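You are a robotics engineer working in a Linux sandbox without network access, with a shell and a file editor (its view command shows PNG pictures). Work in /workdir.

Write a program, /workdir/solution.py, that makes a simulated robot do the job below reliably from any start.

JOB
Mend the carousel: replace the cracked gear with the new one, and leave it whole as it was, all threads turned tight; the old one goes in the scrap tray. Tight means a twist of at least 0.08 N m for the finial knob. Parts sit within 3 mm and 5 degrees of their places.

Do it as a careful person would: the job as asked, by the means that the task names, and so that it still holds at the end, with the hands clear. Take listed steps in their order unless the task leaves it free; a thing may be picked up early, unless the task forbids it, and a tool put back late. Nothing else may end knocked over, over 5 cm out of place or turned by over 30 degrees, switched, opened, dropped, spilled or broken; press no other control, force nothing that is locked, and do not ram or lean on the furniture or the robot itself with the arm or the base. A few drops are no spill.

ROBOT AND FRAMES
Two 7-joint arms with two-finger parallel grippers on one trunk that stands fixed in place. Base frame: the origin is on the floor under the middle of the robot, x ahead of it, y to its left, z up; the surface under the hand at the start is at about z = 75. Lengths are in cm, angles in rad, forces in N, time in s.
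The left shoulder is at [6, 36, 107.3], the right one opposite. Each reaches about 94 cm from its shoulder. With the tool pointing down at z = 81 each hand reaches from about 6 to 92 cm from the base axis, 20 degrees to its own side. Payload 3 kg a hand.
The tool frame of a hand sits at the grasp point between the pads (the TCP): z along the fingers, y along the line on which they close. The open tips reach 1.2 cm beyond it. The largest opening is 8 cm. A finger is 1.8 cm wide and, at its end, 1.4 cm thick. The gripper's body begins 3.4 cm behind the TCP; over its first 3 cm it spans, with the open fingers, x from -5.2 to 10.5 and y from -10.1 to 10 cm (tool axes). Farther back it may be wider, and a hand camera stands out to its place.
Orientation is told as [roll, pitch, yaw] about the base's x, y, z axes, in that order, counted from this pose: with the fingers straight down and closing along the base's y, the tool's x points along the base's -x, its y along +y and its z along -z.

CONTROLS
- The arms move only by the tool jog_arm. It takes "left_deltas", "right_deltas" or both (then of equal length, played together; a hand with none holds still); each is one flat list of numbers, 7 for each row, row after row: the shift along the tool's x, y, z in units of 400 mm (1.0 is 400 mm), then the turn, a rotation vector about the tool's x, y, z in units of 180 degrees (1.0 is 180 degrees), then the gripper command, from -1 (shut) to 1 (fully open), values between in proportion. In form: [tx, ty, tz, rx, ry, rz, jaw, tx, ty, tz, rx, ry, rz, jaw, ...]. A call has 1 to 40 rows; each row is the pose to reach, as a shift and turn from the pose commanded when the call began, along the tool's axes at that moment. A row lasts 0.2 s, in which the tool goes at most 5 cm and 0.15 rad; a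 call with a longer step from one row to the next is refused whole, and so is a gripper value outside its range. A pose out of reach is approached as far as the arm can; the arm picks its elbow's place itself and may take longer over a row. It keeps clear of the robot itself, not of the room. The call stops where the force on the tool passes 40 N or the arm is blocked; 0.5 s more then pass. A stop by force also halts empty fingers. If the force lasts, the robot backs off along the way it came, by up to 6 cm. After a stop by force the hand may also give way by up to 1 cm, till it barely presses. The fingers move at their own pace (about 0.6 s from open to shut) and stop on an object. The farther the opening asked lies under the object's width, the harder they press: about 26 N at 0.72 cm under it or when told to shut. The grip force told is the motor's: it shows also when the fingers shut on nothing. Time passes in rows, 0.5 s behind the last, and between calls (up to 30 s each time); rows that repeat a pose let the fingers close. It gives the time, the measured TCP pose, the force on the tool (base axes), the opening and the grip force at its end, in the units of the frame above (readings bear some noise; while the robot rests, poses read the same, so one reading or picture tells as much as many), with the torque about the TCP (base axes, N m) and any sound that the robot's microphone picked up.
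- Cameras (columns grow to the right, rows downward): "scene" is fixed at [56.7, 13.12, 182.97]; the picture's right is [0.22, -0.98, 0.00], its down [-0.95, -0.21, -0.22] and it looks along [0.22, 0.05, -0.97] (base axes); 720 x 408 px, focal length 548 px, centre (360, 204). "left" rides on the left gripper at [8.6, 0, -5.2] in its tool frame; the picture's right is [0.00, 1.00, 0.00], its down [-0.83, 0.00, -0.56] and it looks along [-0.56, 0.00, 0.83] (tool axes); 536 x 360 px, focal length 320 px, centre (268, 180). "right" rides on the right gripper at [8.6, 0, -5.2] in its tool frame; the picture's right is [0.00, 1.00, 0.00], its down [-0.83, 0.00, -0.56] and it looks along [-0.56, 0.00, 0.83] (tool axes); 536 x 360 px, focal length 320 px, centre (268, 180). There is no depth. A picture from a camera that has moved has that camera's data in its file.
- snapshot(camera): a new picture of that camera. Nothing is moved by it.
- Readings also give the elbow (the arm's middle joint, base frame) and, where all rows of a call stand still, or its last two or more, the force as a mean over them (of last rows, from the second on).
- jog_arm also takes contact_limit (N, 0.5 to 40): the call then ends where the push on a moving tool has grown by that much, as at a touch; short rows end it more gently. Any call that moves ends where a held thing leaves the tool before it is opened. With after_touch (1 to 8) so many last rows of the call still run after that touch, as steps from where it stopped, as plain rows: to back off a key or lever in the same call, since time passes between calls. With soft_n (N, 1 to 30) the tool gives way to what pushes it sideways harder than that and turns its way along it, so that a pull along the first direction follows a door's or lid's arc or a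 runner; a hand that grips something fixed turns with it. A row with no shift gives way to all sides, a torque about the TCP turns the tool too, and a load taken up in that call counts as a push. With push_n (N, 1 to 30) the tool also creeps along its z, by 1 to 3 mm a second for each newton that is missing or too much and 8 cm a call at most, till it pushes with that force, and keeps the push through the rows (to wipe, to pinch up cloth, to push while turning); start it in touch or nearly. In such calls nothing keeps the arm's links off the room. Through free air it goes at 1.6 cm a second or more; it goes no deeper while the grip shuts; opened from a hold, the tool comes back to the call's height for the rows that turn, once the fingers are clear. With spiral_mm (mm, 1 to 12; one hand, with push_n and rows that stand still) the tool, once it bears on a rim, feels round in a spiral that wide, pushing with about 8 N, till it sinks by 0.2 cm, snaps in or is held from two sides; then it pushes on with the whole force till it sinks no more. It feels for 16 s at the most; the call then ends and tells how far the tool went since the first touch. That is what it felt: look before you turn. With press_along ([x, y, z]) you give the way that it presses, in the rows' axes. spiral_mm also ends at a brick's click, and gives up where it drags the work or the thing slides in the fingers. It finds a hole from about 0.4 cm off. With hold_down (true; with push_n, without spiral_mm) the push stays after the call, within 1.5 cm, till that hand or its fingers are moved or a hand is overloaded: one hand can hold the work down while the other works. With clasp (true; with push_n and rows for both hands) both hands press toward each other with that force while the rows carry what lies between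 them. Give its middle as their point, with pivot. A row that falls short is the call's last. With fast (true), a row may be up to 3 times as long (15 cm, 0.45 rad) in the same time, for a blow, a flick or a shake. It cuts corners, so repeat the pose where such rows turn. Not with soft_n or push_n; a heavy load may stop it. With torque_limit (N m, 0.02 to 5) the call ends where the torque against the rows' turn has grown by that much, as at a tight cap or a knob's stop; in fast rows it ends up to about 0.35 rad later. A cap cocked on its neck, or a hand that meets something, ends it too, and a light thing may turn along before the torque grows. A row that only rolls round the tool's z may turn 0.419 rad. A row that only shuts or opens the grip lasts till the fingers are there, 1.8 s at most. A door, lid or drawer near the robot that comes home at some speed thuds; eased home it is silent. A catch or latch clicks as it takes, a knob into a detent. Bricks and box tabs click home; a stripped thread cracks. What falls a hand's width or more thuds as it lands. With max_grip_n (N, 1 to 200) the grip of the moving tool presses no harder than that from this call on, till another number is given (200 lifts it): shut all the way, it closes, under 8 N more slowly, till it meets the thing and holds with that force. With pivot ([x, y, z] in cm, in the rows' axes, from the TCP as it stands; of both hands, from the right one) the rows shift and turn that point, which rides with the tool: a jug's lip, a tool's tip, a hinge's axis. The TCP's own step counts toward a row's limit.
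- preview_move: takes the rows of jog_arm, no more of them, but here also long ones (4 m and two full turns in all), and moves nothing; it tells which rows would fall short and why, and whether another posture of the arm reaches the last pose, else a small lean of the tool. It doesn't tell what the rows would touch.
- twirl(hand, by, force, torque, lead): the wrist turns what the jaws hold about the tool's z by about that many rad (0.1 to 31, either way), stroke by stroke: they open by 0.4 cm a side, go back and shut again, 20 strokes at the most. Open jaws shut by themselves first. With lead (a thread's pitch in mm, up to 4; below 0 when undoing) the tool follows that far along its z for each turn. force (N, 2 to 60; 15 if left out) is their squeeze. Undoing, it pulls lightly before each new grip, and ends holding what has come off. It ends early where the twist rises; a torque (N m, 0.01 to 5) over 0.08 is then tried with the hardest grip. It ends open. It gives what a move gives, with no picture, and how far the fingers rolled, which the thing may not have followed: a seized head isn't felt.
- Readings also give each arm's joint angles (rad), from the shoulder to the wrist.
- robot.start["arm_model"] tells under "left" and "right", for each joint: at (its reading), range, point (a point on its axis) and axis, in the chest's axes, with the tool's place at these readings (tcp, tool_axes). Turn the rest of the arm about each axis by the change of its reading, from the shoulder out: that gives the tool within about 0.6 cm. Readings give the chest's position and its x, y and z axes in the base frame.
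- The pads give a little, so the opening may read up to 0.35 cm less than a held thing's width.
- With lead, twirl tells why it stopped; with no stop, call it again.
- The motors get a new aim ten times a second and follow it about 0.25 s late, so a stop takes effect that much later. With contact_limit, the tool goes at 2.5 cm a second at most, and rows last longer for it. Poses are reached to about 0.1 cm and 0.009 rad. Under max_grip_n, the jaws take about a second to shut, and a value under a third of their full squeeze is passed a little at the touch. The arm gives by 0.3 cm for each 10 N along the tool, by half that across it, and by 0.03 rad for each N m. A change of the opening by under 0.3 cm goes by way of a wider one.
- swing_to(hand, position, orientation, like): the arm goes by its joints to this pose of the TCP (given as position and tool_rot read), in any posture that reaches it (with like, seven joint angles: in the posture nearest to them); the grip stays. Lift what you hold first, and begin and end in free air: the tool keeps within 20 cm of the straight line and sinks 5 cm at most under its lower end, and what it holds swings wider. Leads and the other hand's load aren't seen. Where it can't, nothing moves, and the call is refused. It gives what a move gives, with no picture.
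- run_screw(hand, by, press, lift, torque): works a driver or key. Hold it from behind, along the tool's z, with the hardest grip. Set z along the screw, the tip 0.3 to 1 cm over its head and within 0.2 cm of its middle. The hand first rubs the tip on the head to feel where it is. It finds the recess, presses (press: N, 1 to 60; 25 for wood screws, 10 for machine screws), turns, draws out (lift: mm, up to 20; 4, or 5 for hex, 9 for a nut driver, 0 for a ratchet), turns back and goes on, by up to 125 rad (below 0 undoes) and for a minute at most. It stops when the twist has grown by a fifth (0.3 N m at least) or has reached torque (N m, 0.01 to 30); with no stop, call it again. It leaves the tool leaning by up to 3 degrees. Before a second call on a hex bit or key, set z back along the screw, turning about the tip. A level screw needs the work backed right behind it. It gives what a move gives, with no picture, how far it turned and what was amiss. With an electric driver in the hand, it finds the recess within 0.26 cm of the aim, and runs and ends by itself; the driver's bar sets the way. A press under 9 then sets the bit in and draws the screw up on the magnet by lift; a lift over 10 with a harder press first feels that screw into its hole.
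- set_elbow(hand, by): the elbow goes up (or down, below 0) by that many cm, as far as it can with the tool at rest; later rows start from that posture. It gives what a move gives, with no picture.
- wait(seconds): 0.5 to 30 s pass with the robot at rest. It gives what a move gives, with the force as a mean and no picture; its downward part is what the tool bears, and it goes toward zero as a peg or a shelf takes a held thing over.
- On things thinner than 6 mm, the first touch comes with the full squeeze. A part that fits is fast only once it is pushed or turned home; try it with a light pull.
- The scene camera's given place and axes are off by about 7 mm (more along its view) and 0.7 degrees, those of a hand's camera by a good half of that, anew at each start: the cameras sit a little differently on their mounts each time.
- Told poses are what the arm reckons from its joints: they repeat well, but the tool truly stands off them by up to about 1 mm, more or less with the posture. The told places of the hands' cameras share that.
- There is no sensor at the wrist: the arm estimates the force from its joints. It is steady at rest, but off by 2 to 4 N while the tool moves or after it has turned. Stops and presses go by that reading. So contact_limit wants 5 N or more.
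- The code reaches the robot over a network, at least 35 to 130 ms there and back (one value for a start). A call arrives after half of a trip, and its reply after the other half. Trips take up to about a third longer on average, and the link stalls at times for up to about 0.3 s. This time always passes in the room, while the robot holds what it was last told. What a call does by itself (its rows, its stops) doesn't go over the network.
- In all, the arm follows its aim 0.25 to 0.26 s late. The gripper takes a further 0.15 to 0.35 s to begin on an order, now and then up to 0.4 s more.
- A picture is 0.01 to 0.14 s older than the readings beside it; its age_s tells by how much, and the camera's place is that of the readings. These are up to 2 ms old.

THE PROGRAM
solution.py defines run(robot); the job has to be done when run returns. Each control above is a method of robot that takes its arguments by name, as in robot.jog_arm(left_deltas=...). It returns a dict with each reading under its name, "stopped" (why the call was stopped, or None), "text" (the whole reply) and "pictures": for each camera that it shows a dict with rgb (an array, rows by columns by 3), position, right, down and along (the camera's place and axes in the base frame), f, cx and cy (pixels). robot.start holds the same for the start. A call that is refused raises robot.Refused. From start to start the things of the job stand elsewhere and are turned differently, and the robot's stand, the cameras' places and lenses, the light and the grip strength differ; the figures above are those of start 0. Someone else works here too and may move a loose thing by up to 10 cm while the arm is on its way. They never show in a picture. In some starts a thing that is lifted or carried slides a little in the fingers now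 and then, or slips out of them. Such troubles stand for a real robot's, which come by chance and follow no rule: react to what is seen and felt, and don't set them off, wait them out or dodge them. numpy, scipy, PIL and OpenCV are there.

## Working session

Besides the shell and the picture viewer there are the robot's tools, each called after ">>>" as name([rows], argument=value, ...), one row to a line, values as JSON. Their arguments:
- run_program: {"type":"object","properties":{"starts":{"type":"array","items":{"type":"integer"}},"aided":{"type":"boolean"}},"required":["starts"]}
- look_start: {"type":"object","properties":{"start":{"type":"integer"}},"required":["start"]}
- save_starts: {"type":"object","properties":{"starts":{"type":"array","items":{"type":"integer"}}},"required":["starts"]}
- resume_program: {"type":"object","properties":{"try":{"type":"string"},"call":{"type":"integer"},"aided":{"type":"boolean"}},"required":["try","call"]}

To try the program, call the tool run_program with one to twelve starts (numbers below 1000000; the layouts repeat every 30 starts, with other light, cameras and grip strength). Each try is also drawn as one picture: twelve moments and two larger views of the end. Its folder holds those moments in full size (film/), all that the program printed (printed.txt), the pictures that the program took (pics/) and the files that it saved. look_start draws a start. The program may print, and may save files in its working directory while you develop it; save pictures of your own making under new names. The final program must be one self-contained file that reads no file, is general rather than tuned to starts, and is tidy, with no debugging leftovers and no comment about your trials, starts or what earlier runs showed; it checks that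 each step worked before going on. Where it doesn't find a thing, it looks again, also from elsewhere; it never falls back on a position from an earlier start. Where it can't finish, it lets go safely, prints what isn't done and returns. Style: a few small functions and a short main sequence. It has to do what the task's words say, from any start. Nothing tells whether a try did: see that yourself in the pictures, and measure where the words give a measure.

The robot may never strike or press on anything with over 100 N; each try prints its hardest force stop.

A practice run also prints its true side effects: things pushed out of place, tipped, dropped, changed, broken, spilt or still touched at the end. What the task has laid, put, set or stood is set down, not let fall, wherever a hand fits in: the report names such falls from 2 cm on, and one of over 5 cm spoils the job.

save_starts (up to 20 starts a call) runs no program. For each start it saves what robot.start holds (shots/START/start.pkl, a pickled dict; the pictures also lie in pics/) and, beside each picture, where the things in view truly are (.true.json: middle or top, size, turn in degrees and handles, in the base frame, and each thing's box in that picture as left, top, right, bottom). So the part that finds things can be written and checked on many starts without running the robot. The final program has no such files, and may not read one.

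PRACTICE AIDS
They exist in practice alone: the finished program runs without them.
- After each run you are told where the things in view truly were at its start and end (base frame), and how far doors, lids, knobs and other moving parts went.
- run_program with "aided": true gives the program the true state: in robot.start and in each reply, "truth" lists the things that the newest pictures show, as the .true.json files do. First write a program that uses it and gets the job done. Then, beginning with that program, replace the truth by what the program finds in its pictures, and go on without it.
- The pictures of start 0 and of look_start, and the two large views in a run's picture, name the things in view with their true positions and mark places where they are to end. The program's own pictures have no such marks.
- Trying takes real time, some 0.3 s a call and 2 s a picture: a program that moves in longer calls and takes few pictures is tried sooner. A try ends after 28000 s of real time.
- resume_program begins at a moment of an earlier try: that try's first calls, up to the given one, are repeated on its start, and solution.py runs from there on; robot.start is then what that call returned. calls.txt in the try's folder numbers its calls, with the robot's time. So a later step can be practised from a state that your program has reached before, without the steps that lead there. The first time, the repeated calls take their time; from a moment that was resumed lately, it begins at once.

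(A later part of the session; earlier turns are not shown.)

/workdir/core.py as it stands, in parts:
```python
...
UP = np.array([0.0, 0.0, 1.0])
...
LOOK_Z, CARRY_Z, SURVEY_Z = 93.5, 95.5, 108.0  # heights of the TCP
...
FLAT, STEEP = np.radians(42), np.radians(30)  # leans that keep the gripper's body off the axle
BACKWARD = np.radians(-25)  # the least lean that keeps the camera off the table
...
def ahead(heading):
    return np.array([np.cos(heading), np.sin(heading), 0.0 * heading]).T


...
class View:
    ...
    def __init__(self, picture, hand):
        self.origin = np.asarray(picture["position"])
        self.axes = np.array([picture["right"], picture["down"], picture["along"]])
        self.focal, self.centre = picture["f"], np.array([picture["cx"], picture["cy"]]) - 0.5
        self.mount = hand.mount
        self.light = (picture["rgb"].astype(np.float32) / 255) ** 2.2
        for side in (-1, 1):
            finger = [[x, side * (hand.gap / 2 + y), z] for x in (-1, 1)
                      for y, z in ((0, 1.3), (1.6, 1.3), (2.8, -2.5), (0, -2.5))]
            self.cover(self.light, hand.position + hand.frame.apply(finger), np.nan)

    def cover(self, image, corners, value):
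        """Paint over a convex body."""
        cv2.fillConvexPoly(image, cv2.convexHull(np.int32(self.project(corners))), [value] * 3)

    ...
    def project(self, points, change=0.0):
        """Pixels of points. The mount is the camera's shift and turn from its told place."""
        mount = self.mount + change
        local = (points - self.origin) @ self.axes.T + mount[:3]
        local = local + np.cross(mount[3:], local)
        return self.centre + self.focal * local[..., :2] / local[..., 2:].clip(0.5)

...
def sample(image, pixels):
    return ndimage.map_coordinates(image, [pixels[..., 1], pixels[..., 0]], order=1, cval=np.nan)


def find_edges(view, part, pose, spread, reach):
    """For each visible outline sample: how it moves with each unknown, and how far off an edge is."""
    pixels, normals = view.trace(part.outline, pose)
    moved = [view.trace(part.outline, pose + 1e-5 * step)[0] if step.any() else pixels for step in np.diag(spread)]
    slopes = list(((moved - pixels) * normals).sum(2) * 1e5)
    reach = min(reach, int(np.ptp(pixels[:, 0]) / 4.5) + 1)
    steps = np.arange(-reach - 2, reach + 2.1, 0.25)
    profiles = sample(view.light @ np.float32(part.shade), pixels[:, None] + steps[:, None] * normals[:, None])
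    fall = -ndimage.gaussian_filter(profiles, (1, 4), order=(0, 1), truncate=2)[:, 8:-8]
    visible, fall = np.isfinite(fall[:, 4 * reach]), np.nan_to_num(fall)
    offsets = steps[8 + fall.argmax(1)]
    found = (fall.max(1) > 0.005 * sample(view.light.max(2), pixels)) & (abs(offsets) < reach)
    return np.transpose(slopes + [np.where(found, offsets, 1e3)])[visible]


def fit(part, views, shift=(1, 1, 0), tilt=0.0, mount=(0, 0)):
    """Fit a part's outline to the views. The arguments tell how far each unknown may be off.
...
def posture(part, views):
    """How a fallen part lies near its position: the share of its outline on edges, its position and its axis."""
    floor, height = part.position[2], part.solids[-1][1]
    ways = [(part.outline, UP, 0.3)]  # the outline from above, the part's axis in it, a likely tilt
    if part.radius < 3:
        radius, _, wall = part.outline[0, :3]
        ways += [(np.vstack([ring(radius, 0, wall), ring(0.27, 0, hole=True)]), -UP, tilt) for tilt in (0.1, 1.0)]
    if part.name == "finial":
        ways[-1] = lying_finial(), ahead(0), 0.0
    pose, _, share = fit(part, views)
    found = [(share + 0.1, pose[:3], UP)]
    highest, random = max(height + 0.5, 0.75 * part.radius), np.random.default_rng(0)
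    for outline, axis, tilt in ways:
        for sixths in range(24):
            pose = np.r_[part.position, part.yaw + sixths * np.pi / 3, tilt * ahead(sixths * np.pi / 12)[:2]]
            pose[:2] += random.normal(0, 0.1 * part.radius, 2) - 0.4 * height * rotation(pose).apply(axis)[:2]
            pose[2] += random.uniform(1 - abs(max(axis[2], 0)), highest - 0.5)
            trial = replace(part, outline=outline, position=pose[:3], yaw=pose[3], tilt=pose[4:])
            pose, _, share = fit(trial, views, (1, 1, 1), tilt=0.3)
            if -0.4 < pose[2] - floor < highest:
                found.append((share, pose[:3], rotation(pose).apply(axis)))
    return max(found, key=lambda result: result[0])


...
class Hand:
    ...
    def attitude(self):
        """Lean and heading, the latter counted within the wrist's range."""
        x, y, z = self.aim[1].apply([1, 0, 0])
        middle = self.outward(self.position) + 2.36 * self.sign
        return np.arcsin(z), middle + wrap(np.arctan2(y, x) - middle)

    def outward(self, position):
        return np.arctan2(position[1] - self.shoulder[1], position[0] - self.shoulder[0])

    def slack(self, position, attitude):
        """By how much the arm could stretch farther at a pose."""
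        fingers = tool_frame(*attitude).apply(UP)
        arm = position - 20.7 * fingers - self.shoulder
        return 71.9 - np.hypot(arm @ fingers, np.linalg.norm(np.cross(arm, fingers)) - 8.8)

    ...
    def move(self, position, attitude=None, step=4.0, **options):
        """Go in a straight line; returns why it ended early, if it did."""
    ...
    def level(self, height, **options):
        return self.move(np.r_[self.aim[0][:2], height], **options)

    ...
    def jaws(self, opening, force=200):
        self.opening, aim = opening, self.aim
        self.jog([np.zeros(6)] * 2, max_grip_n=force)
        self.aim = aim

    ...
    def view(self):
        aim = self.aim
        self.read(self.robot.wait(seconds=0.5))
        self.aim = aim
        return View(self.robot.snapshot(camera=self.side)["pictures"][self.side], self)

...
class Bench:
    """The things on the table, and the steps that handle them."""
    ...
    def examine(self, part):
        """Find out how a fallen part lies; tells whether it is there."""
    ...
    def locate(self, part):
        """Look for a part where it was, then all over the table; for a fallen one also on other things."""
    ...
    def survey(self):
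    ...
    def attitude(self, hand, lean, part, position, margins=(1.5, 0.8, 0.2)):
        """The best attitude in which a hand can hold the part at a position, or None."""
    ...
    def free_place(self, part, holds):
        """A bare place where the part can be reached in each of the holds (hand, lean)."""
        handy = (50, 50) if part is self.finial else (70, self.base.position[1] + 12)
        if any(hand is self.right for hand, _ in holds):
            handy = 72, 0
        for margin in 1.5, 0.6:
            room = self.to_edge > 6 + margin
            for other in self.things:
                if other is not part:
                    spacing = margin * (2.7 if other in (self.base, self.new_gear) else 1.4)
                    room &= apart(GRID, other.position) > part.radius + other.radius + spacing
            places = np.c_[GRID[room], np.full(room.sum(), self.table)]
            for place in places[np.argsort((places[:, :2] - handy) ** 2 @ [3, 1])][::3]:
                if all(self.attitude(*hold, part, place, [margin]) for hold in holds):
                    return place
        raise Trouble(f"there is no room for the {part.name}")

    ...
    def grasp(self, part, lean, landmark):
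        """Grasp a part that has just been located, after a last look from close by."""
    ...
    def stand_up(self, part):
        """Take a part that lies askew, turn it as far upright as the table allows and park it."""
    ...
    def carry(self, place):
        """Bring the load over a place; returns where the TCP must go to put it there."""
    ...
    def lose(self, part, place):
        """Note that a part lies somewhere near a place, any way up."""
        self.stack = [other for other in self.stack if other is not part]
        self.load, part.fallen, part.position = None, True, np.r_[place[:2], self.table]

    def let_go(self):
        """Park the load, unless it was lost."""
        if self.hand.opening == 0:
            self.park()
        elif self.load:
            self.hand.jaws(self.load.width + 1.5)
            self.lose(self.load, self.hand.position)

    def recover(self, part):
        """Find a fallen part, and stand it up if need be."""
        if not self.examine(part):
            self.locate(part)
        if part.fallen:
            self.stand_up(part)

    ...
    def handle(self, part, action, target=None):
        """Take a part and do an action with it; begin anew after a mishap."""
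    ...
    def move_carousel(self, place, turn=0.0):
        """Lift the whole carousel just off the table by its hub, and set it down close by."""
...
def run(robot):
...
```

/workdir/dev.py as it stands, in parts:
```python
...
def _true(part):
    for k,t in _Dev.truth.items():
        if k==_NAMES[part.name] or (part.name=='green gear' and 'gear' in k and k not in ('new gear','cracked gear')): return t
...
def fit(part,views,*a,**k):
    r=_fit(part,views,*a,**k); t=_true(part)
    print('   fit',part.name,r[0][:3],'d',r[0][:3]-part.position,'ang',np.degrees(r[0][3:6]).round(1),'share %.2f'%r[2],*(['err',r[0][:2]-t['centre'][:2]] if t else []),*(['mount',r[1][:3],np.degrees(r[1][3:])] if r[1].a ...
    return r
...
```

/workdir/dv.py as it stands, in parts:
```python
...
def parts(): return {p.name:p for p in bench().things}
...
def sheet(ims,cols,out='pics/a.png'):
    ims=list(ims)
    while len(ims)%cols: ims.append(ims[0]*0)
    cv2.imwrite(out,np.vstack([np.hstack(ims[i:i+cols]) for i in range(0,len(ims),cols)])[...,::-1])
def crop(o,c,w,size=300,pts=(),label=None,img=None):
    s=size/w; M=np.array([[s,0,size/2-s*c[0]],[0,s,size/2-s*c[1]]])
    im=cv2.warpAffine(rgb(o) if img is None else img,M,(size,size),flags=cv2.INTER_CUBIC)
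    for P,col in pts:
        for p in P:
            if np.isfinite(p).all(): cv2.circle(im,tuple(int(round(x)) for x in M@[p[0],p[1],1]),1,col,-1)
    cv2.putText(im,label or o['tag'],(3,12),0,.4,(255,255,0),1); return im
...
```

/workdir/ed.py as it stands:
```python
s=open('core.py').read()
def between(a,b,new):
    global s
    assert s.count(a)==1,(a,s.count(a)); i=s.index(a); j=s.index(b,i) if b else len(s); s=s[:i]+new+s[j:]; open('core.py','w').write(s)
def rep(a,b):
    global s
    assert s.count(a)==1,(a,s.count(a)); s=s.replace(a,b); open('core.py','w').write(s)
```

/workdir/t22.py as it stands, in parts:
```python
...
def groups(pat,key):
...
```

```bash
cd /workdir && sleep 30; cat /tmp/a.txt /tmp/b.txt | tr -s ' ' | sort -k2,2 | paste - -
```

```text
20#192 canopy t18 0.97 t17 e0.1 7s	21#194 canopy t19 0.25 t0 e2.9 STAND BAD 9s
0#297 cracked t0 1.10 t0 e0.1 STAND 24s	10#315 cracked t0 1.10 t0 e0.2 STAND 25s
11#308 cracked t125 0.98 t124 e0.2 23s	12#281 cracked t125 0.95 t124 e0.1 27s
16#299 cracked t0 1.10 t0 e0.1 STAND 25s	18#251 cracked t0 1.03 t0 e0.1 STAND 23s
20#295 cracked t125 0.95 t122 e0.2 23s	21#297 cracked t10 0.99 t10 e0.3 24s
4#295 cracked t0 1.10 t0 e0.1 STAND 20s	6#281 cracked t59 0.87 t59 e0.2 21s
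9#319 cracked t23 0.94 t21 e0.1 20s	0#110 finial t0 0.89 t94 e0.4 BAD 23s
10#110 finial t0 0.91 t94 e0.6 BAD 26s	11#116 finial t0 0.90 t92 e0.4 BAD 24s
12#110 finial t0 0.92 t95 e0.4 BAD 28s	16#110 finial t0 0.90 t94 e0.5 BAD 21s
18#110 finial t0 0.91 t94 e0.4 BAD 22s	20#110 finial t0 0.89 t95 e0.4 BAD 24s
21#110 finial t0 0.93 t0 e0.1 STAND 25s	4#124 finial t0 0.91 t94 e0.4 BAD 22s
5#110 finial t0 0.90 t91 e0.3 BAD 21s	6#110 finial t0 0.90 t94 e0.5 BAD 21s
9#110 finial t0 0.89 t95 e0.5 BAD 23s	0#260 green g t119 0.92 t118 e0.3 23s
10#278 green g t0 1.10 t0 e0.2 STAND 25s	11#271 green g t119 0.80 t119 e0.2 26s
12#244 green g t0 1.10 t0 e0.1 STAND 25s	16#262 green g t0 1.07 t0 e0.1 STAND 28s
18#214 green g t119 0.90 t118 e0.2 25s	20#258 green g t0 0.95 t1 e0.1 25s
21#260 green g t0 0.88 t1 e0.2 25s	4#258 green g t9 1.00 t9 e0.1 24s
6#244 green g t119 0.93 t118 e0.2 21s	9#282 green g t119 0.85 t118 e0.2 19s
6#210 lid t12 1.00 t13 e0.2 8s	0#160 new gea t0 1.09 t0 e0.1 STAND 24s
10#174 new gea t180 0.99 t178 e0.3 26s	11#166 new gea t125 0.97 t124 e0.2 26s
12#144 new gea t0 1.10 t0 e0.2 STAND 28s	16#162 new gea t180 0.99 t172 e0.2 23s
21#160 new gea t125 0.99 t124 e0.2 25s	4#158 new gea t0 1.10 t0 e0.0 STAND 21s
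6#144 new gea t0 1.10 t0 e0.1 STAND 22s	9#182 new gea t0 1.09 t0 e0.1 STAND 24s
0#210 platfor t15 0.90 t16 e0.2 8s	10#228 platfor t13 0.99 t15 e0.2 9s
11#221 platfor t18 0.93 t18 e0.1 9s	12#194 platfor t14 0.90 t14 e0.2 9s
16#212 platfor t9 0.99 t9 e0.1 8s	18#164 platfor t3 0.88 t4 e0.1 7s
4#208 platfor t8 0.96 t8 e0.1 7s	9#232 platfor t23 0.30 t13 e3.7 BAD 7s
```

```bash
cd /workdir && cat > t21.py <<'E'
from t22 import *
ims=[]
for ms,name,t in groups('034_*','circle<_drop'):
    if name=='finial' and len(ims)<16:
        for o in ms[:2]:
            v=view(o); ims.append(crop(o,v.project(np.array(t['centre'])),56,size=160))
sheet(ims,8)
import cProfile,pstats
vs=[view(o) for o in ms]; p=parts()[name]; p.position=np.r_[t['centre'][:2],75]
cProfile.run('[fit(p,vs,(1,1,1),.3) for _ in range(5)]','/tmp/p'); pstats.Stats('/tmp/p').sort_stats('tottime').print_stats(8)
E
OMP_NUM_THREADS=1 python t21.py | tail -14 | cut -c1-150
```

```text
   Ordered by: internal time
   List reduced from 132 to 8 due to restriction <8>

   ncalls  tottime  percall  cumtime  percall filename:lineno(function)
     3305    0.989    0.000    0.989    0.000 {method 'reduce' of 'numpy.ufunc' objects}
      100    0.057    0.001    1.316    0.013 /workdir/core.py:194(find_edges)
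      700    0.032    0.000    0.189    0.000 /workdir/core.py:179(trace)
      200    0.026    0.000    0.026    0.000 {built-in method scipy.ndimage._nd_image.geometric_transform}
     1400    0.021    0.000    0.085    0.000 /workdir/core.py:172(project)
      700    0.020    0.000    0.020    0.000 /workdir/core.py:74(rotation)
```

View /workdir/pics/a.png

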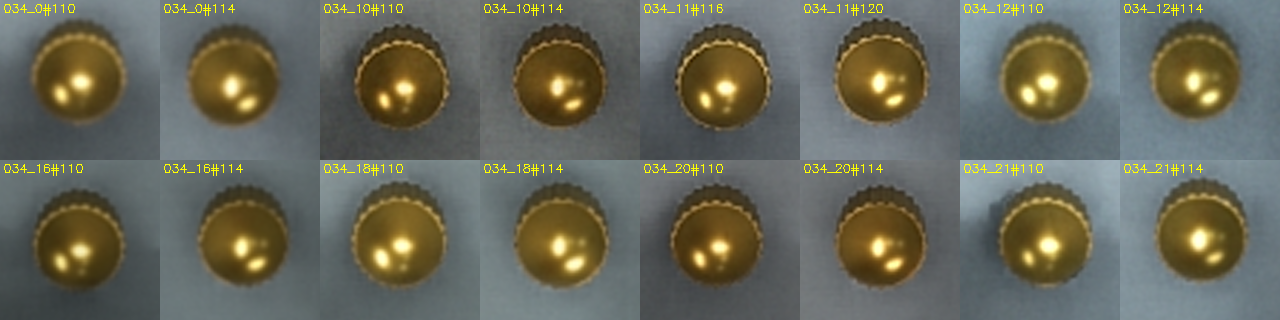

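```bash
cd /workdir && grep -E "_drop" runs/034_start6/printed.txt | head -12 | cut -c1-220; grep -E "^#9[0-9] " runs/034_start6/printed.txt | cut -c1-200 | head -8
```

```text
#52 t75.3 l jaws<unscrew<carry<_drop p[80.21 13.87 90.09] F[ 1.3 -1.2  1.2] gap 3.39 g0.2 q[ 0.1  1.   0.4  1.1 -0.4  1.2 -2.2]  
#94 t176.7 l twirl<unscrew<carry<_drop p[80.21 13.9  91.15] F[-1.7 -8.2 -2.6] gap 2.35 g13.6 q[ 0.4  0.9 -0.2  1.1  0.2  1.2  1.7] STOP it has come off its thread and is still held ['fingers rolled: -5.236', 'strokes: 2'
#95 t178.1 l move<level<carry<_drop p[80.23 13.87 95.46] F[-1.  -7.8 -1.9] gap 2.26 g33.3 q[ 0.4  0.9 -0.3  1.   0.2  1.3  1.7]  
#96 t181.8 l move<travel<carry<_drop p[74.05 31.84 95.49] F[ 0.3 -4.8 -0.7] gap 2.26 g33.5 q[ 0.1  0.5 -0.   1.6  0.   1.  -0.3]  
#97 t185.2 l move<travel<carry<_drop p[67.98 49.97 95.49] F[ 1.5 -3.  -1.2] gap 2.26 g32.7 q[-0.4  0.4  0.2  1.9 -0.1  0.9 -2.3]  
#98 t188.8 l move<_drop<<lambda><handle p[67.99 50.01 95.51] F[-2.2 -1.5  0.4] gap 2.26 g33.1 q[ 0.2  0.7 -0.2  1.6 -1.   1.6 -0.8]  
#99 t194.3 l move<level<_drop<<lambda> p[67.96 49.96 83.43] F[ 1.1 -0.3  0.4] gap 2.26 g33.3 q[ 0.2  1.  -0.2  1.5 -1.   1.5 -0.7]  
#100 t195.7 l jaws<_drop<<lambda><handle p[67.96 49.96 83.44] F[ 1.2 -0.1  0.8] gap 3.86 g0.2 q[ 0.2  1.  -0.2  1.5 -1.   1.5 -0.7]  
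#101 t197.5 l move<level<_drop<<lambda> p[ 67.92  50.02 100.96] F[ 2.1  0.8 -0.7] gap 3.86 g0.1 q[ 0.3  0.7 -0.2  1.6 -1.   1.6 -0.9]  
#104 snap view<view_from<look<_drop finial true [69.9, 43.7] foot 75.0 y17 t0 | base true [80.3, 13.9] foot 75.0 y-63 t0
#107 snap view<view_from<look<_drop finial true [69.9, 43.7] foot 75.0 y17 t0 | base true [80.3, 13.9] foot 75.0 y-63 t0
#110 snap view<view_from<circle<_drop finial true [69.9, 43.7] foot 75.0 y17 t0 | base true [80.3, 13.9] foot 75.0 y-63 t0
#90 t157.6 l roll<stroke<unscrew<carry p[80.23 13.88 90.54] F[-0.9 -1.9  5.7] gap 2.35 g10.5 q[-0.   1.   0.6  1.1 -0.5  1.2 -3.2]  
#91 t161.0 l roll<stroke<unscrew<carry p[80.28 13.89 90.64] F[-1.2 -6.5  4.5] gap 2.35 g10.5 q[ 0.4  0.9 -0.2  1.1  0.2  1.2  1.7]  
#92 t162.8 l jaws<stroke<unscrew<carry p[80.27 13.92 90.63] F[-1.2 -7.5 -0.4] gap 3.45 g0.1 q[ 0.4  0.9 -0.2  1.1  0.2  1.2  1.7]  
#93 t166.2 l roll<stroke<unscrew<carry p[80.27 13.89 90.64] F[ 1.4 -1.4  0.1] gap 3.45 g0.2 q[-0.   1.   0.6  1.1 -0.5  1.2 -3.3]  
#94 t176.7 l twirl<unscrew<carry<_drop p[80.21 13.9  91.15] F[-1.7 -8.2 -2.6] gap 2.35 g13.6 q[ 0.4  0.9 -0.2  1.1  0.2  1.2  1.7] STOP it has come off its thread and is still held ['fingers rolled: -
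#95 t178.1 l move<level<carry<_drop p[80.23 13.87 95.46] F[-1.  -7.8 -1.9] gap 2.26 g33.3 q[ 0.4  0.9 -0.3  1.   0.2  1.3  1.7]  
#96 t181.8 l move<travel<carry<_drop p[74.05 31.84 95.49] F[ 0.3 -4.8 -0.7] gap 2.26 g33.5 q[ 0.1  0.5 -0.   1.6  0.   1.  -0.3]  
#97 t185.2 l move<travel<carry<_drop p[67.98 49.97 95.49] F[ 1.5 -3.  -1.2] gap 2.26 g32.7 q[-0.4  0.4  0.2  1.9 -0.1  0.9 -2.3]  
```

```bash
cd /workdir && cat > e3.py <<'E'
from ed import *
rep('''            self.cover(self.light, hand.position + hand.frame.apply(finger), np.nan)
''','''            self.cover(self.light, hand.position + hand.frame.apply(finger), np.nan)
        self.brightness = self.light.max(2)
''')
rep("sample(view.light.max(2), pixels)","sample(view.brightness, pixels)")
rep('''    ways = [(part.outline, UP, 0.3)]  # the outline from above, the part's axis in it, a likely tilt
''','''    ways = [(part.outline, UP, 0.1), (part.outline, UP, 0.4)]  # outline from above, the part's axis in it, tilt
''')
rep("random.normal(0, 0.1 * part.radius, 2)","random.normal(0, 0.2 * part.radius - 0.15, 2)")
E
python e3.py && cat >> dev.py <<'E'
_posture=posture
def posture(part,views):
    r=_posture(part,views); t=_true(part)
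    print('POSTURE',part.name,'share %.2f'%r[0],r[1],'tilt %.0f way %.0f'%(np.degrees(np.arccos(r[2][2])),np.degrees(np.arctan2(r[2][1],r[2][0]))),'true',t and (t['centre'],t['tilt']))
    return r
E
sed -i "s/^    r=_fit(part,views,\*a,\*\*k); t=_true(part)/    r=_fit(part,views,*a,**k); t=_true(part)\n    if _sys._getframe(1).f_code.co_name=='posture': return r/" dev.py && cat > dev_exp.py <<'E'
# ---- experiment: tumble parts, then let the program recover
import builtins as _bi
_post2=posture
def posture(part,views):
    t=_true(part)
    if part.name!='finial' or not t: return _post2(part,views)
    def pick(*a,**k):
        if 'key' in k: a=([r for r in a[0] if abs(np.degrees(np.arccos(r[2][2]))-t['tilt'])<30] or a[0],)
        return _bi.max(*a,**k)
    globals()['max']=pick
    try: return _post2(part,views)
    finally: del globals()['max']
def _lost(b,part):
    h=b.hand; h.jaws(h.gap+1.5); h.level(99); h.move(h.aim[0],(0,h.wanted[1])); b.lose(part,h.position)
def _fix(b,part):
    for _ in range(6):
        try:
            b.let_go()
            if not part.fallen: print('EXP fixed',part.name,_true(part)); return
            b.recover(part)
        except Mishap as e: print('EXP mishap',e)
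        except Trouble as e: print('EXP trouble',e); return
    print('EXP gave up',part.name)
def _flip(b,part,rng):
    h=b.hand; b.locate(part)
    if not b.attitude(h,BACKWARD,part,part.position): print('EXP no flip',part.name); return
    b.grasp(part,BACKWARD,part); e=b.to_edge; b.to_edge=e-3
    try: place=b.free_place(replace(part,solids=[(3.5,1)]),[(h,FLAT)])
    except Trouble: place=part.position
    b.to_edge=e; h.level(CARRY_Z); hd=h.outward(place)+np.radians(rng.uniform(60,100))
    h.move(np.r_[place[:2],CARRY_Z+3],(np.radians(88),hd)); h.level(rng.uniform(94,97),contact_limit=8)
    _lost(b,part); _fix(b,part)
def _onto(b,part,o,d,z,rng):
    h=b.hand; a=np.arctan2(*(np.r_[76,25]-o.position[:2])[::-1])+rng.uniform(-.7,.7) if o is not b.base else rng.uniform(1,2.2)
    place=o.position+d*ahead(a); b.carry(b.free_place(part,[(h,b.taken[0])]))
    h.move(np.r_[place[:2],CARRY_Z],(b.taken[0],h.outward(place)+.8)); h.level(b.table+z+part.hold,contact_limit=8)
    _lost(b,part); _fix(b,part)
def _run(robot):
    b=Bench(robot); rng=np.random.default_rng(int(abs(robot.start['left_position'][0])*100)+1); b.survey()
    short=2-b.left.slack(b.finial.position,(0,0))
    if short>0: b.move_carousel(b.base.position-short*ahead(b.left.outward(b.base.position)))
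    def go(f,*a):
        try: f(*a)
        except Trouble as e: print('EXP trouble',e); b.hand.jaws(6); b.load=None
    f=b.finial; b.handle(f,b.park)
    def tip():
        b.locate(f); f.axis=ahead(b.hand.outward(f.position)+1); f.position=f.position+1.2*UP-f.hold*f.axis; f.fallen=True; b.stand_up(f)
        if not b.examine(f): b.locate(f)
        if f.fallen and abs(f.axis[2])<.5 and rng.random()<.7:
            f.position=f.position+2.1*f.axis; f.axis=-f.axis; b.stand_up(f)
        _fix(b,f)
    go(tip)
    k=rng.integers(3); print('EXP kind',k)
    go(b.handle,b.canopy,(lambda:_onto(b,b.canopy,b.tray,7,5,rng)) if k==0 else b.park)
    go(b.handle,b.platform,(lambda:_onto(b,b.platform,b.base,8.5,5,rng)) if k==1 else b.park)
    go(b.handle,b.lid,(lambda:_onto(b,b.lid,b.base,8,8,rng)) if k==2 else b.park)
    go(b.handle,b.drive,(lambda:_onto(b,b.drive,b.lid,3.7,8,rng)) if k==0 else b.park)
    go(_flip,b,b.drive if k==1 else b.new_gear,rng)
E
cat core.py dev.py dev_exp.py > solution.py && python -c "import solution" && OMP_NUM_THREADS=1 python t7.py '033_*' '031_start1[0678]' '031_start[469]' '02*_start14' | cut -c1-220
```

```text
026_14 fin 45>71,50@45 can 45>71,38@75 pla 45>80,48@45 lid 45>85,33@22 gre 45>71,56@30 old 57/0.3 tray 45 R-45 new 60/0.3 RNONE relay [81.   7.5] 4s
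031_10 fin 45>71,50@45 can 45>71,39@45 pla 45>85,36@45 lid 45>80,50@60 gre 45>86,24@30 old 28/0.3 tray 30 R-45 new 45 RNONE relay [83.5 -1. ] 2s
031_16 fin 45>66,50@45 can 45>74,46@45 pla 45>66,20@45 lid 45>68,59@45 gre 45>66,40@45 old 35/0.3 tray 45 R-45 new 45 RNONE relay [ 73.5 -13. ] 0s
031_17 fin 45>66,48@45 can 45>70,24@82 pla 45>72,38@45 lid 45>84,31@45 gre 45>72,52@45 old 93/0.3 tray 45 R-45 new 38 RNONE relay [ 67.  -21.5] 3s
031_18 fin 45>66,50@45 can 45>70,35@60 pla 45>75,48@45 lid 45>82,28@15 gre 45>80,38@60 old 54/0.3 tray 0 R-45 new 68 RNONE relay [69.5  2. ] 1s
031_4 fin 45/0.8>66,50@45 can 45>70,32@45 pla 45>67,18@45 lid 45>74,46@45 gre 45>69,54@45 old 54/0.3 tray 45 R-45 new 45 RNONE relay [ 68.5 -23. ] 0s
031_6 fin 45>66,50@45 can 45>73,42@45 pla 45>82,30@45 lid 45>66,5@45 gre 45>66,21@45 old 43/0.3 tray 38 R-45 new 45 RNONE relay [65.5 -3.5] 4s
031_9 fin 45>66,50@45 can 45>70,34@60 pla 45>75,47@45 lid 45>81,25@7 gre 45>80,35@53 old 72/0.3 tray NONE R-45 new 45 R-45 relay [66.5 -7.5] 1s
033_1 fin 45/0.3>71,54@45 can 45>71,32@45 pla 45>71,14@45 lid 45>83,40@45 gre 45>76,52@60 old 69/0.3 tray 45 R-45 new 45 RNONE relay [ 71.  -15.5] 0s
033_13 fin 45/0.8>76,50@45 can 45>76,32@45 pla 45>84,44@45 lid 45>91,32@45 gre 45>76,56@30 old 10/0.3 tray NONE R-45 new 15 RNONE there is no room for the cracked gear 3s
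033_15 fin 45>71,52@45 can 45>72,62@45 pla 45>71,-5@45 lid 45>71,14@45 gre 45>80,56@-7 old 78/0.3 tray 45 RNONE new 45 RNONE relay [ 74. -15.] 0s
033_19 fin 45>70,47@37 can 45>71,23@38 pla 45>70,38@45 lid 45>83,30@45 gre 45>84,42@53 old 93/0.3 tray 45 R-45 new NONE R-22 there is no room for the cracked gear 6s
033_2 fin 45>66,50@45 can 45>70,22@68 pla 45>70,37@45 lid 45>75,50@98 gre 45>66,56@45 old 72/0.3 tray 38 R-45 new -15/0.8 R0/0.8 there is no room for the cracked gear 7s
033_21 fin 45>66,46@45 can 45>72,37@45 pla 45>74,51@45 lid 45>85,42@-7 gre 45>88,51@30 old 28/0.3 tray 45 R-45 new 30 RNONE relay [83.  2.] 1s
033_22 fin 45>66,50@45 can 45>70,30@98 pla 45>74,44@45 lid 45>70,58@45 gre 45>86,42@75 old 50/0.3 tray 45 R-45 new 45 RNONE relay [ 67.5 -24. ] 1s
033_24 fin 45>66,50@45 can 45>66,18@45 pla 45>69,41@45 lid 45>67,4@45 gre 45>80,28@53 old 70/0.3 tray NONE R-45 new 45 RNONE relay [73.  -3.5] 0s
033_25 fin 45>70,50@45 can 45>74,42@45 pla 45>84,30@53 lid 45>70,0@45 gre 45>75,52@30 old 68/0.3 tray NONE R-45 new 45 RNONE relay [ 70. -22.] 0s
033_3 fin 45>70,50@38 can 45>70,24@30 pla 45>70,38@45 lid 45>71,-4@45 gre 45>84,40@82 old 41/0.3 tray NONE R-45 new 45 RNONE relay [ 71.5 -13. ] 2s
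033_7 fin 45>71,50@45 can 45>72,36@75 pla 45>80,48@45 lid 45>86,32@22 gre 45>90,23@-15 old 98/0.3 tray 45 R-22 new 45 R-22 relay [ 71.5 -10.5] 0s
033_8 fin 45>66,50@45 can 45>66,18@45 pla 45>74,29@45 lid 45>66,40@45 gre 45>76,43@37 old 55/0.3 tray NONE R-45 new 38 R-15/0.8 relay [ 65. -11.] 3s
```

```bash
cd /workdir && cat > e4.py <<'E'
from ed import *
rep('''        for margin in 1.5, 0.6:
            room = self.to_edge > 6 + margin
''','''        for edge, margin in (7.5, 1.5), (6.6, 0.6), (max(part.radius, 4), 0.6):
            room = self.to_edge > edge
''')
E
python e4.py && cat core.py dev.py dev_exp.py > solution.py && OMP_NUM_THREADS=1 python t7.py '033_start1[39]' 033_start2 | cut -c1-220
```

```text
033_13 fin 45/0.8>76,50@45 can 45>76,32@45 pla 45>84,44@45 lid 45>91,32@45 gre 45>76,56@30 old 10/0.3 tray NONE R-45 new 15 RNONE relay [72.   0.5] 3s
033_19 fin 45>70,47@37 can 45>71,23@38 pla 45>70,38@45 lid 45>83,30@45 gre 45>84,42@53 old 93/0.3 tray 45 R-45 new NONE R-22 relay [71.5 -1. ] 5s
033_2 fin 45>66,50@45 can 45>70,22@68 pla 45>70,37@45 lid 45>75,50@98 gre 45>66,56@45 old 72/0.3 tray 38 R-45 new -15/0.8 R0/0.8 relay [77.  -2.5] 5s
```

>>> run_program(starts=[0,4,8,6,9,10,11,12,16,18,20,21], aided=true)

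```text
start 0: the program ran to its end; ended at 1170 s after 670 calls; force stops 0; side effects: none; picture: runs/035_start0/film.png
truly, at the start (base frame, cm): carousel base middle [75.5, 21.3, 82.2], turned -57.0 degrees; base lid middle [75.5, 21.3, 78.6], turned -57.0 degrees; car platform middle [75.5, 21.3, 82.8], turned -57.0 degrees; striped canopy middle [75.5, 21.3, 86.5], turned -57.0 degrees; new gear middle [70.8, 35.1, 75.9], turned -169.0 degrees; finial knob middle [75.5, 21.3, 89.8], turned -57.0 degrees; scrap tray top [81.7, -6.0, 75.4], turned -65.0 degrees; scrap tray middle [81.7, -6.0, 76.5], turned -65.0 degrees
truly, at the end (base frame, cm): carousel base middle [75.8, 21.2, 82.2], turned -53.0 degrees; green drive gear middle [93.7, 28.7, 76.3], turned -78.0 degrees; base lid middle [71.0, 6.0, 76.0], turned -66.0 degrees; car platform middle [70.9, 59.3, 78.1], turned -54.0 degrees; striped canopy middle [78.9, 44.4, 77.1], turned -34.0 degrees; new gear middle [70.8, 35.1, 75.9], turned -169.0 degrees; finial knob middle [71.9, 51.4, 76.0], turned 33.0 degrees; cracked gear middle [75.4, 18.6, 76.9], turned -53.0 degrees; scrap tray top [81.7, -6.0, 75.4], turned -65.0 degrees; leaflet middle [108.9, 39.0, 88.3], turned -83.0 degrees; scrap tray middle [81.7, -6.0, 76.5], turned -65.0 degrees

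start 4: the program ran to its end; ended at 1295 s after 633 calls; force stops 0; side effects: ca drive is still touched; picture: runs/035_start4/film.png
truly, at the start (base frame, cm): carousel base middle [83.5, 19.8, 82.2], turned -138.0 degrees; base lid middle [83.5, 19.8, 78.6], turned -138.0 degrees; car platform middle [83.5, 19.8, 82.8], turned -138.0 degrees; striped canopy middle [83.5, 19.8, 86.5], turned -138.0 degrees; new gear middle [85.2, 37.2, 75.9], turned -119.0 degrees; finial knob middle [83.5, 19.8, 89.8], turned -138.0 degrees; scrap tray top [70.4, -6.0, 75.4], turned -118.0 degrees; scrap tray middle [70.4, -6.0, 76.5], turned -118.0 degrees
truly, at the end (base frame, cm): carousel base middle [83.0, 19.9, 82.2], turned -137.0 degrees; green drive gear middle [73.1, 38.0, 94.1], turned -167.0 degrees; base lid middle [73.7, 45.6, 76.0], turned -133.0 degrees; car platform middle [70.1, 32.0, 78.1], turned -129.0 degrees; striped canopy middle [65.9, 11.0, 77.1], turned -151.0 degrees; new gear middle [85.2, 37.2, 75.9], turned -119.0 degrees; finial knob middle [66.4, 51.4, 76.0], turned 26.0 degrees; cracked gear middle [80.3, 20.0, 76.9], turned -137.0 degrees; scrap tray top [70.4, -6.0, 75.4], turned -118.0 degrees; leaflet middle [106.0, 40.2, 88.3], turned -94.0 degrees

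start 8: the program ran to its end; ended at 671 s after 319 calls; force stops 0; side effects: none; picture: runs/035_start8/film.png
truly, at the start (base frame, cm): carousel base middle [75.4, 0.6, 82.2], turned -152.0 degrees; base lid middle [75.4, 0.6, 78.6], turned -152.0 degrees; car platform middle [75.4, 0.6, 82.8], turned -152.0 degrees; striped canopy middle [75.4, 0.6, 86.5], turned -152.0 degrees; new gear middle [77.0, 14.1, 75.9], turned 146.0 degrees; finial knob middle [75.4, 0.6, 89.8], turned -152.0 degrees; scrap tray top [74.8, -21.4, 75.4], turned -115.0 degrees; scrap tray middle [74.8, -21.4, 76.5], turned -115.0 degrees
truly, at the end (base frame, cm): carousel base middle [75.4, 0.5, 82.2], turned -151.0 degrees; green drive gear middle [76.1, 42.0, 76.3], turned -41.0 degrees; base lid middle [65.5, 38.1, 76.0], turned -122.0 degrees; car platform middle [75.5, 28.0, 78.1], turned -130.0 degrees; striped canopy middle [65.4, 17.9, 77.1], turned -78.0 degrees; new gear middle [77.0, 14.1, 75.9], turned 146.0 degrees; finial knob middle [66.2, 51.8, 76.0], turned -112.0 degrees; cracked gear middle [72.8, 1.2, 76.9], turned -151.0 degrees; scrap tray top [74.8, -21.4, 75.4], turned -115.0 degrees; leaflet middle [97.3, 18.3, 88.3], turned -91.0 degrees; scrap tray middle [74.8, -21.4, 76.5], turned -115.0 degrees

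start 6: the program ran to its end; ended at 1311 s after 568 calls; force stops 0; side effects: none; picture: runs/035_start6/film.png
truly, at the start (base frame, cm): carousel base middle [80.0, 13.8, 82.2], turned -66.0 degrees; base lid middle [80.0, 13.8, 78.6], turned -66.0 degrees; car platform middle [80.0, 13.8, 82.8], turned -66.0 degrees; striped canopy middle [80.0, 13.8, 86.5], turned -66.0 degrees; new gear middle [69.3, 30.0, 75.9], turned 167.0 degrees; finial knob middle [80.0, 13.8, 89.8], turned -66.0 degrees; scrap tray top [75.1, -12.2, 75.4], turned -115.0 degrees; scrap tray middle [75.1, -12.2, 76.5], turned -115.0 degrees
truly, at the end (base frame, cm): carousel base middle [80.3, 13.7, 82.2], turned -58.0 degrees; green drive gear middle [64.5, 20.4, 76.3], turned 19.0 degrees; base lid middle [65.4, 6.0, 76.0], turned -69.0 degrees; car platform middle [81.3, 29.9, 78.1], turned -81.0 degrees; striped canopy middle [72.9, 41.4, 77.1], turned -37.0 degrees; new gear middle [69.3, 30.0, 75.9], turned 167.0 degrees; finial knob middle [66.6, 49.5, 76.0], turned -170.0 degrees; cracked gear middle [79.7, 11.1, 76.9], turned -58.0 degrees; scrap tray top [75.1, -12.2, 75.4], turned -115.0 degrees; scrap tray middle [75.1, -12.2, 76.5], turned -115.0 degrees; leaflet middle [104.9, 41.8, 88.3], turned -91.0 degrees

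start 9: the program ran to its end; ended at 737 s after 326 calls; force stops 0; side effects: none; picture: runs/035_start9/film.png
truly, at the start (base frame, cm): carousel base middle [68.8, 16.8, 82.2], turned -126.0 degrees; base lid middle [68.8, 16.8, 78.6], turned -126.0 degrees; car platform middle [68.8, 16.8, 82.8], turned -126.0 degrees; striped canopy middle [68.8, 16.8, 86.5], turned -126.0 degrees; new gear middle [74.4, -2.1, 75.9], turned 7.0 degrees; finial knob middle [68.8, 16.8, 89.8], turned -126.0 degrees; scrap tray top [79.3, -14.8, 75.4], turned -115.0 degrees; scrap tray middle [79.3, -14.8, 76.5], turned -115.0 degrees
truly, at the end (base frame, cm): carousel base middle [68.9, 16.7, 82.2], turned -126.0 degrees; green drive gear middle [79.4, 36.8, 76.3], turned -94.0 degrees; base lid middle [80.9, 25.0, 76.0], turned 118.0 degrees; car platform middle [74.4, 46.9, 78.1], turned -100.0 degrees; striped canopy middle [69.4, 33.5, 77.1], turned -36.0 degrees; new gear middle [74.4, -2.1, 75.9], turned 7.0 degrees; finial knob middle [65.6, 50.2, 76.1], turned -125.0 degrees; cracked gear middle [66.2, 16.3, 76.9], turned -126.0 degrees; scrap tray top [79.3, -14.8, 75.4], turned -115.0 degrees; scrap tray middle [79.3, -14.8, 76.5], turned -115.0 degrees; leaflet middle [98.8, 23.1, 88.3], turned -101.0 degrees; mug middle [110.5, -20.0, 79.7], turned -50.0 degrees

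start 10: the program ran to its end; ended at 381 s after 173 calls; force stops 0; side effects: ca finial is still touched; picture: runs/035_start10/film.png
truly, at the start (base frame, cm): carousel base middle [77.0, 12.3, 82.2], turned -82.0 degrees; base lid middle [77.0, 12.3, 78.6], turned -82.0 degrees; car platform middle [77.0, 12.3, 82.8], turned -82.0 degrees; striped canopy middle [77.0, 12.3, 86.5], turned -82.0 degrees; new gear middle [76.2, 27.8, 75.9], turned 39.0 degrees; finial knob middle [77.0, 12.3, 89.8], turned -82.0 degrees; scrap tray top [75.5, -13.0, 75.4], turned -118.0 degrees; scrap tray middle [75.5, -13.0, 76.5], turned -118.0 degrees
truly, at the end (base frame, cm): carousel base middle [77.0, 12.2, 82.2], turned -82.0 degrees; base lid middle [77.0, 12.2, 78.6], turned -82.0 degrees; striped canopy middle [77.0, 12.2, 86.5], turned -82.0 degrees; new gear middle [76.2, 27.8, 75.9], turned 39.0 degrees; finial knob middle [68.8, 48.6, 95.3], turned -85.0 degrees; scrap tray top [75.5, -13.0, 75.4], turned -118.0 degrees; leaflet middle [105.2, 32.1, 88.3], turned -72.0 degrees

start 11: the program ran to its end; ended at 814 s after 416 calls; force stops 0; side effects: ca gear is still touched; picture: runs/035_start11/film.png
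truly, at the start (base frame, cm): carousel base middle [71.6, 21.9, 82.2], turned -59.0 degrees; base lid middle [71.6, 21.9, 78.6], turned -59.0 degrees; car platform middle [71.6, 21.9, 82.8], turned -59.0 degrees; striped canopy middle [71.6, 21.9, 86.5], turned -59.0 degrees; new gear middle [67.9, 35.4, 75.9], turned 22.0 degrees; finial knob middle [71.6, 21.9, 89.8], turned -59.0 degrees; scrap tray top [73.2, -0.9, 75.4], turned -103.0 degrees
truly, at the end (base frame, cm): carousel base middle [71.7, 21.8, 82.2], turned -58.0 degrees; green drive gear middle [73.0, 69.0, 76.3], turned 37.0 degrees; base lid middle [80.6, 59.1, 76.0], turned -44.0 degrees; car platform middle [66.6, 57.0, 78.1], turned -27.0 degrees; striped canopy middle [75.0, 45.6, 77.1], turned -128.0 degrees; new gear middle [60.7, -21.5, 97.1], turned 144.0 degrees; finial knob middle [64.4, 43.6, 76.0], turned -32.0 degrees; cracked gear middle [71.1, 19.2, 76.9], turned -58.0 degrees; scrap tray top [73.2, -0.9, 75.4], turned -103.0 degrees; scrap tray middle [73.2, -0.9, 76.5], turned -103.0 degrees

start 12: the program ran to its end; ended at 1430 s after 631 calls; force stops 0; side effects: none; picture: runs/035_start12/film.png
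truly, at the start (base frame, cm): carousel base middle [80.9, 28.7, 82.2], turned -67.0 degrees; base lid middle [80.9, 28.7, 78.6], turned -67.0 degrees; car platform middle [80.9, 28.7, 82.8], turned -67.0 degrees; striped canopy middle [80.9, 28.7, 86.5], turned -67.0 degrees; new gear middle [69.9, 15.9, 75.9], turned 174.0 degrees; finial knob middle [80.9, 28.7, 89.8], turned -67.0 degrees; scrap tray top [79.2, -5.8, 75.4], turned -64.0 degrees; scrap tray middle [79.2, -5.8, 76.5], turned -64.0 degrees
truly, at the end (base frame, cm): carousel base middle [80.9, 28.6, 82.2], turned -67.0 degrees; green drive gear middle [66.0, 52.6, 76.3], turned 10.0 degrees; base lid middle [74.4, 47.1, 76.0], turned -14.0 degrees; car platform middle [66.4, 35.6, 78.1], turned -61.0 degrees; striped canopy middle [79.4, 3.1, 78.8], turned -88.0 degrees; new gear middle [70.7, 56.9, 75.9], turned -106.0 degrees; finial knob middle [66.4, 46.3, 76.0], turned 82.0 degrees; cracked gear middle [79.9, 26.1, 76.9], turned -67.0 degrees; scrap tray top [79.2, -5.8, 75.4], turned -64.0 degrees; leaflet middle [104.6, 43.1, 88.3], turned -94.0 degrees

start 16: the program ran to its end; ended at 1348 s after 570 calls; force stops 0; side effects: ca drive is still touched; picture: runs/035_start16/film.png
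truly, at the start (base frame, cm): carousel base middle [81.1, 23.4, 82.2], turned -67.0 degrees; base lid middle [81.1, 23.4, 78.6], turned -67.0 degrees; car platform middle [81.1, 23.4, 82.8], turned -67.0 degrees; striped canopy middle [81.1, 23.4, 86.5], turned -67.0 degrees; new gear middle [74.0, 34.4, 75.9], turned -85.0 degrees; finial knob middle [81.1, 23.4, 89.8], turned -67.0 degrees; scrap tray top [71.8, 3.0, 75.4], turned -64.0 degrees; scrap tray middle [71.8, 3.0, 76.5], turned -64.0 degrees
truly, at the end (base frame, cm): carousel base middle [81.1, 23.4, 82.2], turned -67.0 degrees; green drive gear middle [77.9, 57.6, 96.1], turned -23.0 degrees; base lid middle [67.5, 59.1, 76.0], turned -36.0 degrees; car platform middle [65.3, 19.9, 78.1], turned -118.0 degrees; striped canopy middle [74.5, 46.5, 77.1], turned -48.0 degrees; new gear middle [74.0, 34.4, 75.9], turned -85.0 degrees; finial knob middle [66.5, 51.3, 76.0], turned -178.0 degrees; cracked gear middle [80.1, 20.9, 76.9], turned -67.0 degrees; scrap tray top [71.8, 3.0, 75.4], turned -64.0 degrees; leaflet middle [104.7, 43.2, 88.3], turned -85.0 degrees

start 18: the program ran to its end; ended at 1268 s after 559 calls; force stops 0; side effects: none; picture: runs/035_start18/film.png
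truly, at the start (base frame, cm): carousel base middle [70.1, 17.9, 82.2], turned -54.0 degrees; base lid middle [70.1, 17.9, 78.6], turned -54.0 degrees; car platform middle [70.1, 17.9, 82.8], turned -54.0 degrees; striped canopy middle [70.1, 17.9, 86.5], turned -54.0 degrees; new gear middle [83.1, 12.9, 75.9], turned -124.0 degrees; finial knob middle [70.1, 17.9, 89.8], turned -54.0 degrees; scrap tray top [78.3, -11.4, 75.4], turned -101.0 degrees; scrap tray middle [78.3, -11.4, 76.5], turned -101.0 degrees
truly, at the end (base frame, cm): carousel base middle [70.1, 18.1, 82.2], turned -52.0 degrees; green drive gear middle [79.9, 25.7, 77.2], turned -46.0 degrees; base lid middle [82.5, 28.0, 76.0], turned -72.0 degrees; car platform middle [75.0, 48.0, 78.1], turned -27.0 degrees; striped canopy middle [69.9, 34.5, 77.1], turned -120.0 degrees; new gear middle [84.0, 43.0, 76.1], turned -177.0 degrees; finial knob middle [66.3, 51.4, 76.0], turned -36.0 degrees; cracked gear middle [69.8, 15.4, 76.9], turned -52.0 degrees; scrap tray top [78.3, -11.4, 75.4], turned -101.0 degrees; leaflet middle [104.9, 39.4, 88.3], turned -83.0 degrees

start 20: the program ran to its end; ended at 1279 s after 552 calls; force stops 0; side effects: none; picture: runs/035_start20/film.png
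truly, at the start (base frame, cm): carousel base middle [71.5, 17.0, 82.2], turned -67.0 degrees; base lid middle [71.5, 17.0, 78.6], turned -67.0 degrees; car platform middle [71.5, 17.0, 82.8], turned -67.0 degrees; striped canopy middle [71.5, 17.0, 86.5], turned -67.0 degrees; new gear middle [74.6, 34.7, 75.9], turned 174.0 degrees; finial knob middle [71.5, 17.0, 89.8], turned -67.0 degrees; scrap tray top [78.7, -7.4, 75.4], turned -61.0 degrees; scrap tray middle [78.7, -7.4, 76.5], turned -61.0 degrees
truly, at the end (base frame, cm): carousel base middle [71.3, 17.2, 82.2], turned -67.0 degrees; green drive gear middle [65.5, 31.0, 76.3], turned -83.0 degrees; base lid middle [67.1, 59.1, 76.0], turned -30.0 degrees; car platform middle [65.5, 2.0, 78.1], turned -80.0 degrees; striped canopy middle [74.8, 46.8, 77.1], turned -45.0 degrees; new gear middle [74.6, 34.7, 75.9], turned 174.0 degrees; finial knob middle [66.3, 51.6, 76.0], turned 21.0 degrees; cracked gear middle [70.3, 14.7, 76.9], turned -67.0 degrees; scrap tray top [78.6, -7.5, 75.4], turned -61.0 degrees; leaflet middle [94.7, 34.8, 88.3], turned -91.0 degrees; scrap tray middle [78.6, -7.5, 76.5], turned -61.0 degrees

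start 21: the program ran to its end; ended at 590 s after 280 calls; force stops 0; side effects: none; picture: runs/035_start21/film.png
truly, at the start (base frame, cm): carousel base middle [74.2, 14.7, 82.2], turned -81.0 degrees; base lid middle [74.2, 14.7, 78.6], turned -81.0 degrees; car platform middle [74.2, 14.7, 82.8], turned -81.0 degrees; striped canopy middle [74.2, 14.7, 86.5], turned -81.0 degrees; new gear middle [68.9, 25.3, 75.9], turned 167.0 degrees; finial knob middle [74.2, 14.7, 89.8], turned -81.0 degrees; scrap tray top [70.6, -9.0, 75.4], turned 79.0 degrees; scrap tray middle [70.6, -9.0, 76.5], turned 79.0 degrees
truly, at the end (base frame, cm): carousel base middle [74.4, 14.6, 82.2], turned -78.0 degrees; green drive gear middle [90.9, 49.5, 76.3], turned -66.0 degrees; base lid middle [87.1, 40.0, 76.0], turned 175.0 degrees; car platform middle [77.0, 50.1, 78.1], turned -49.0 degrees; striped canopy middle [71.0, 37.0, 77.1], turned -60.0 degrees; new gear middle [71.7, 21.5, 75.9], turned 164.0 degrees; finial knob middle [66.8, 51.4, 76.1], turned -47.0 degrees; cracked gear middle [73.0, 12.4, 76.9], turned -78.0 degrees; scrap tray top [70.6, -9.0, 75.4], turned 79.0 degrees; leaflet middle [99.1, 11.4, 88.3], turned -76.0 degrees; scrap tray middle [70.6, -9.0, 76.5], turned 79.0 degrees
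```

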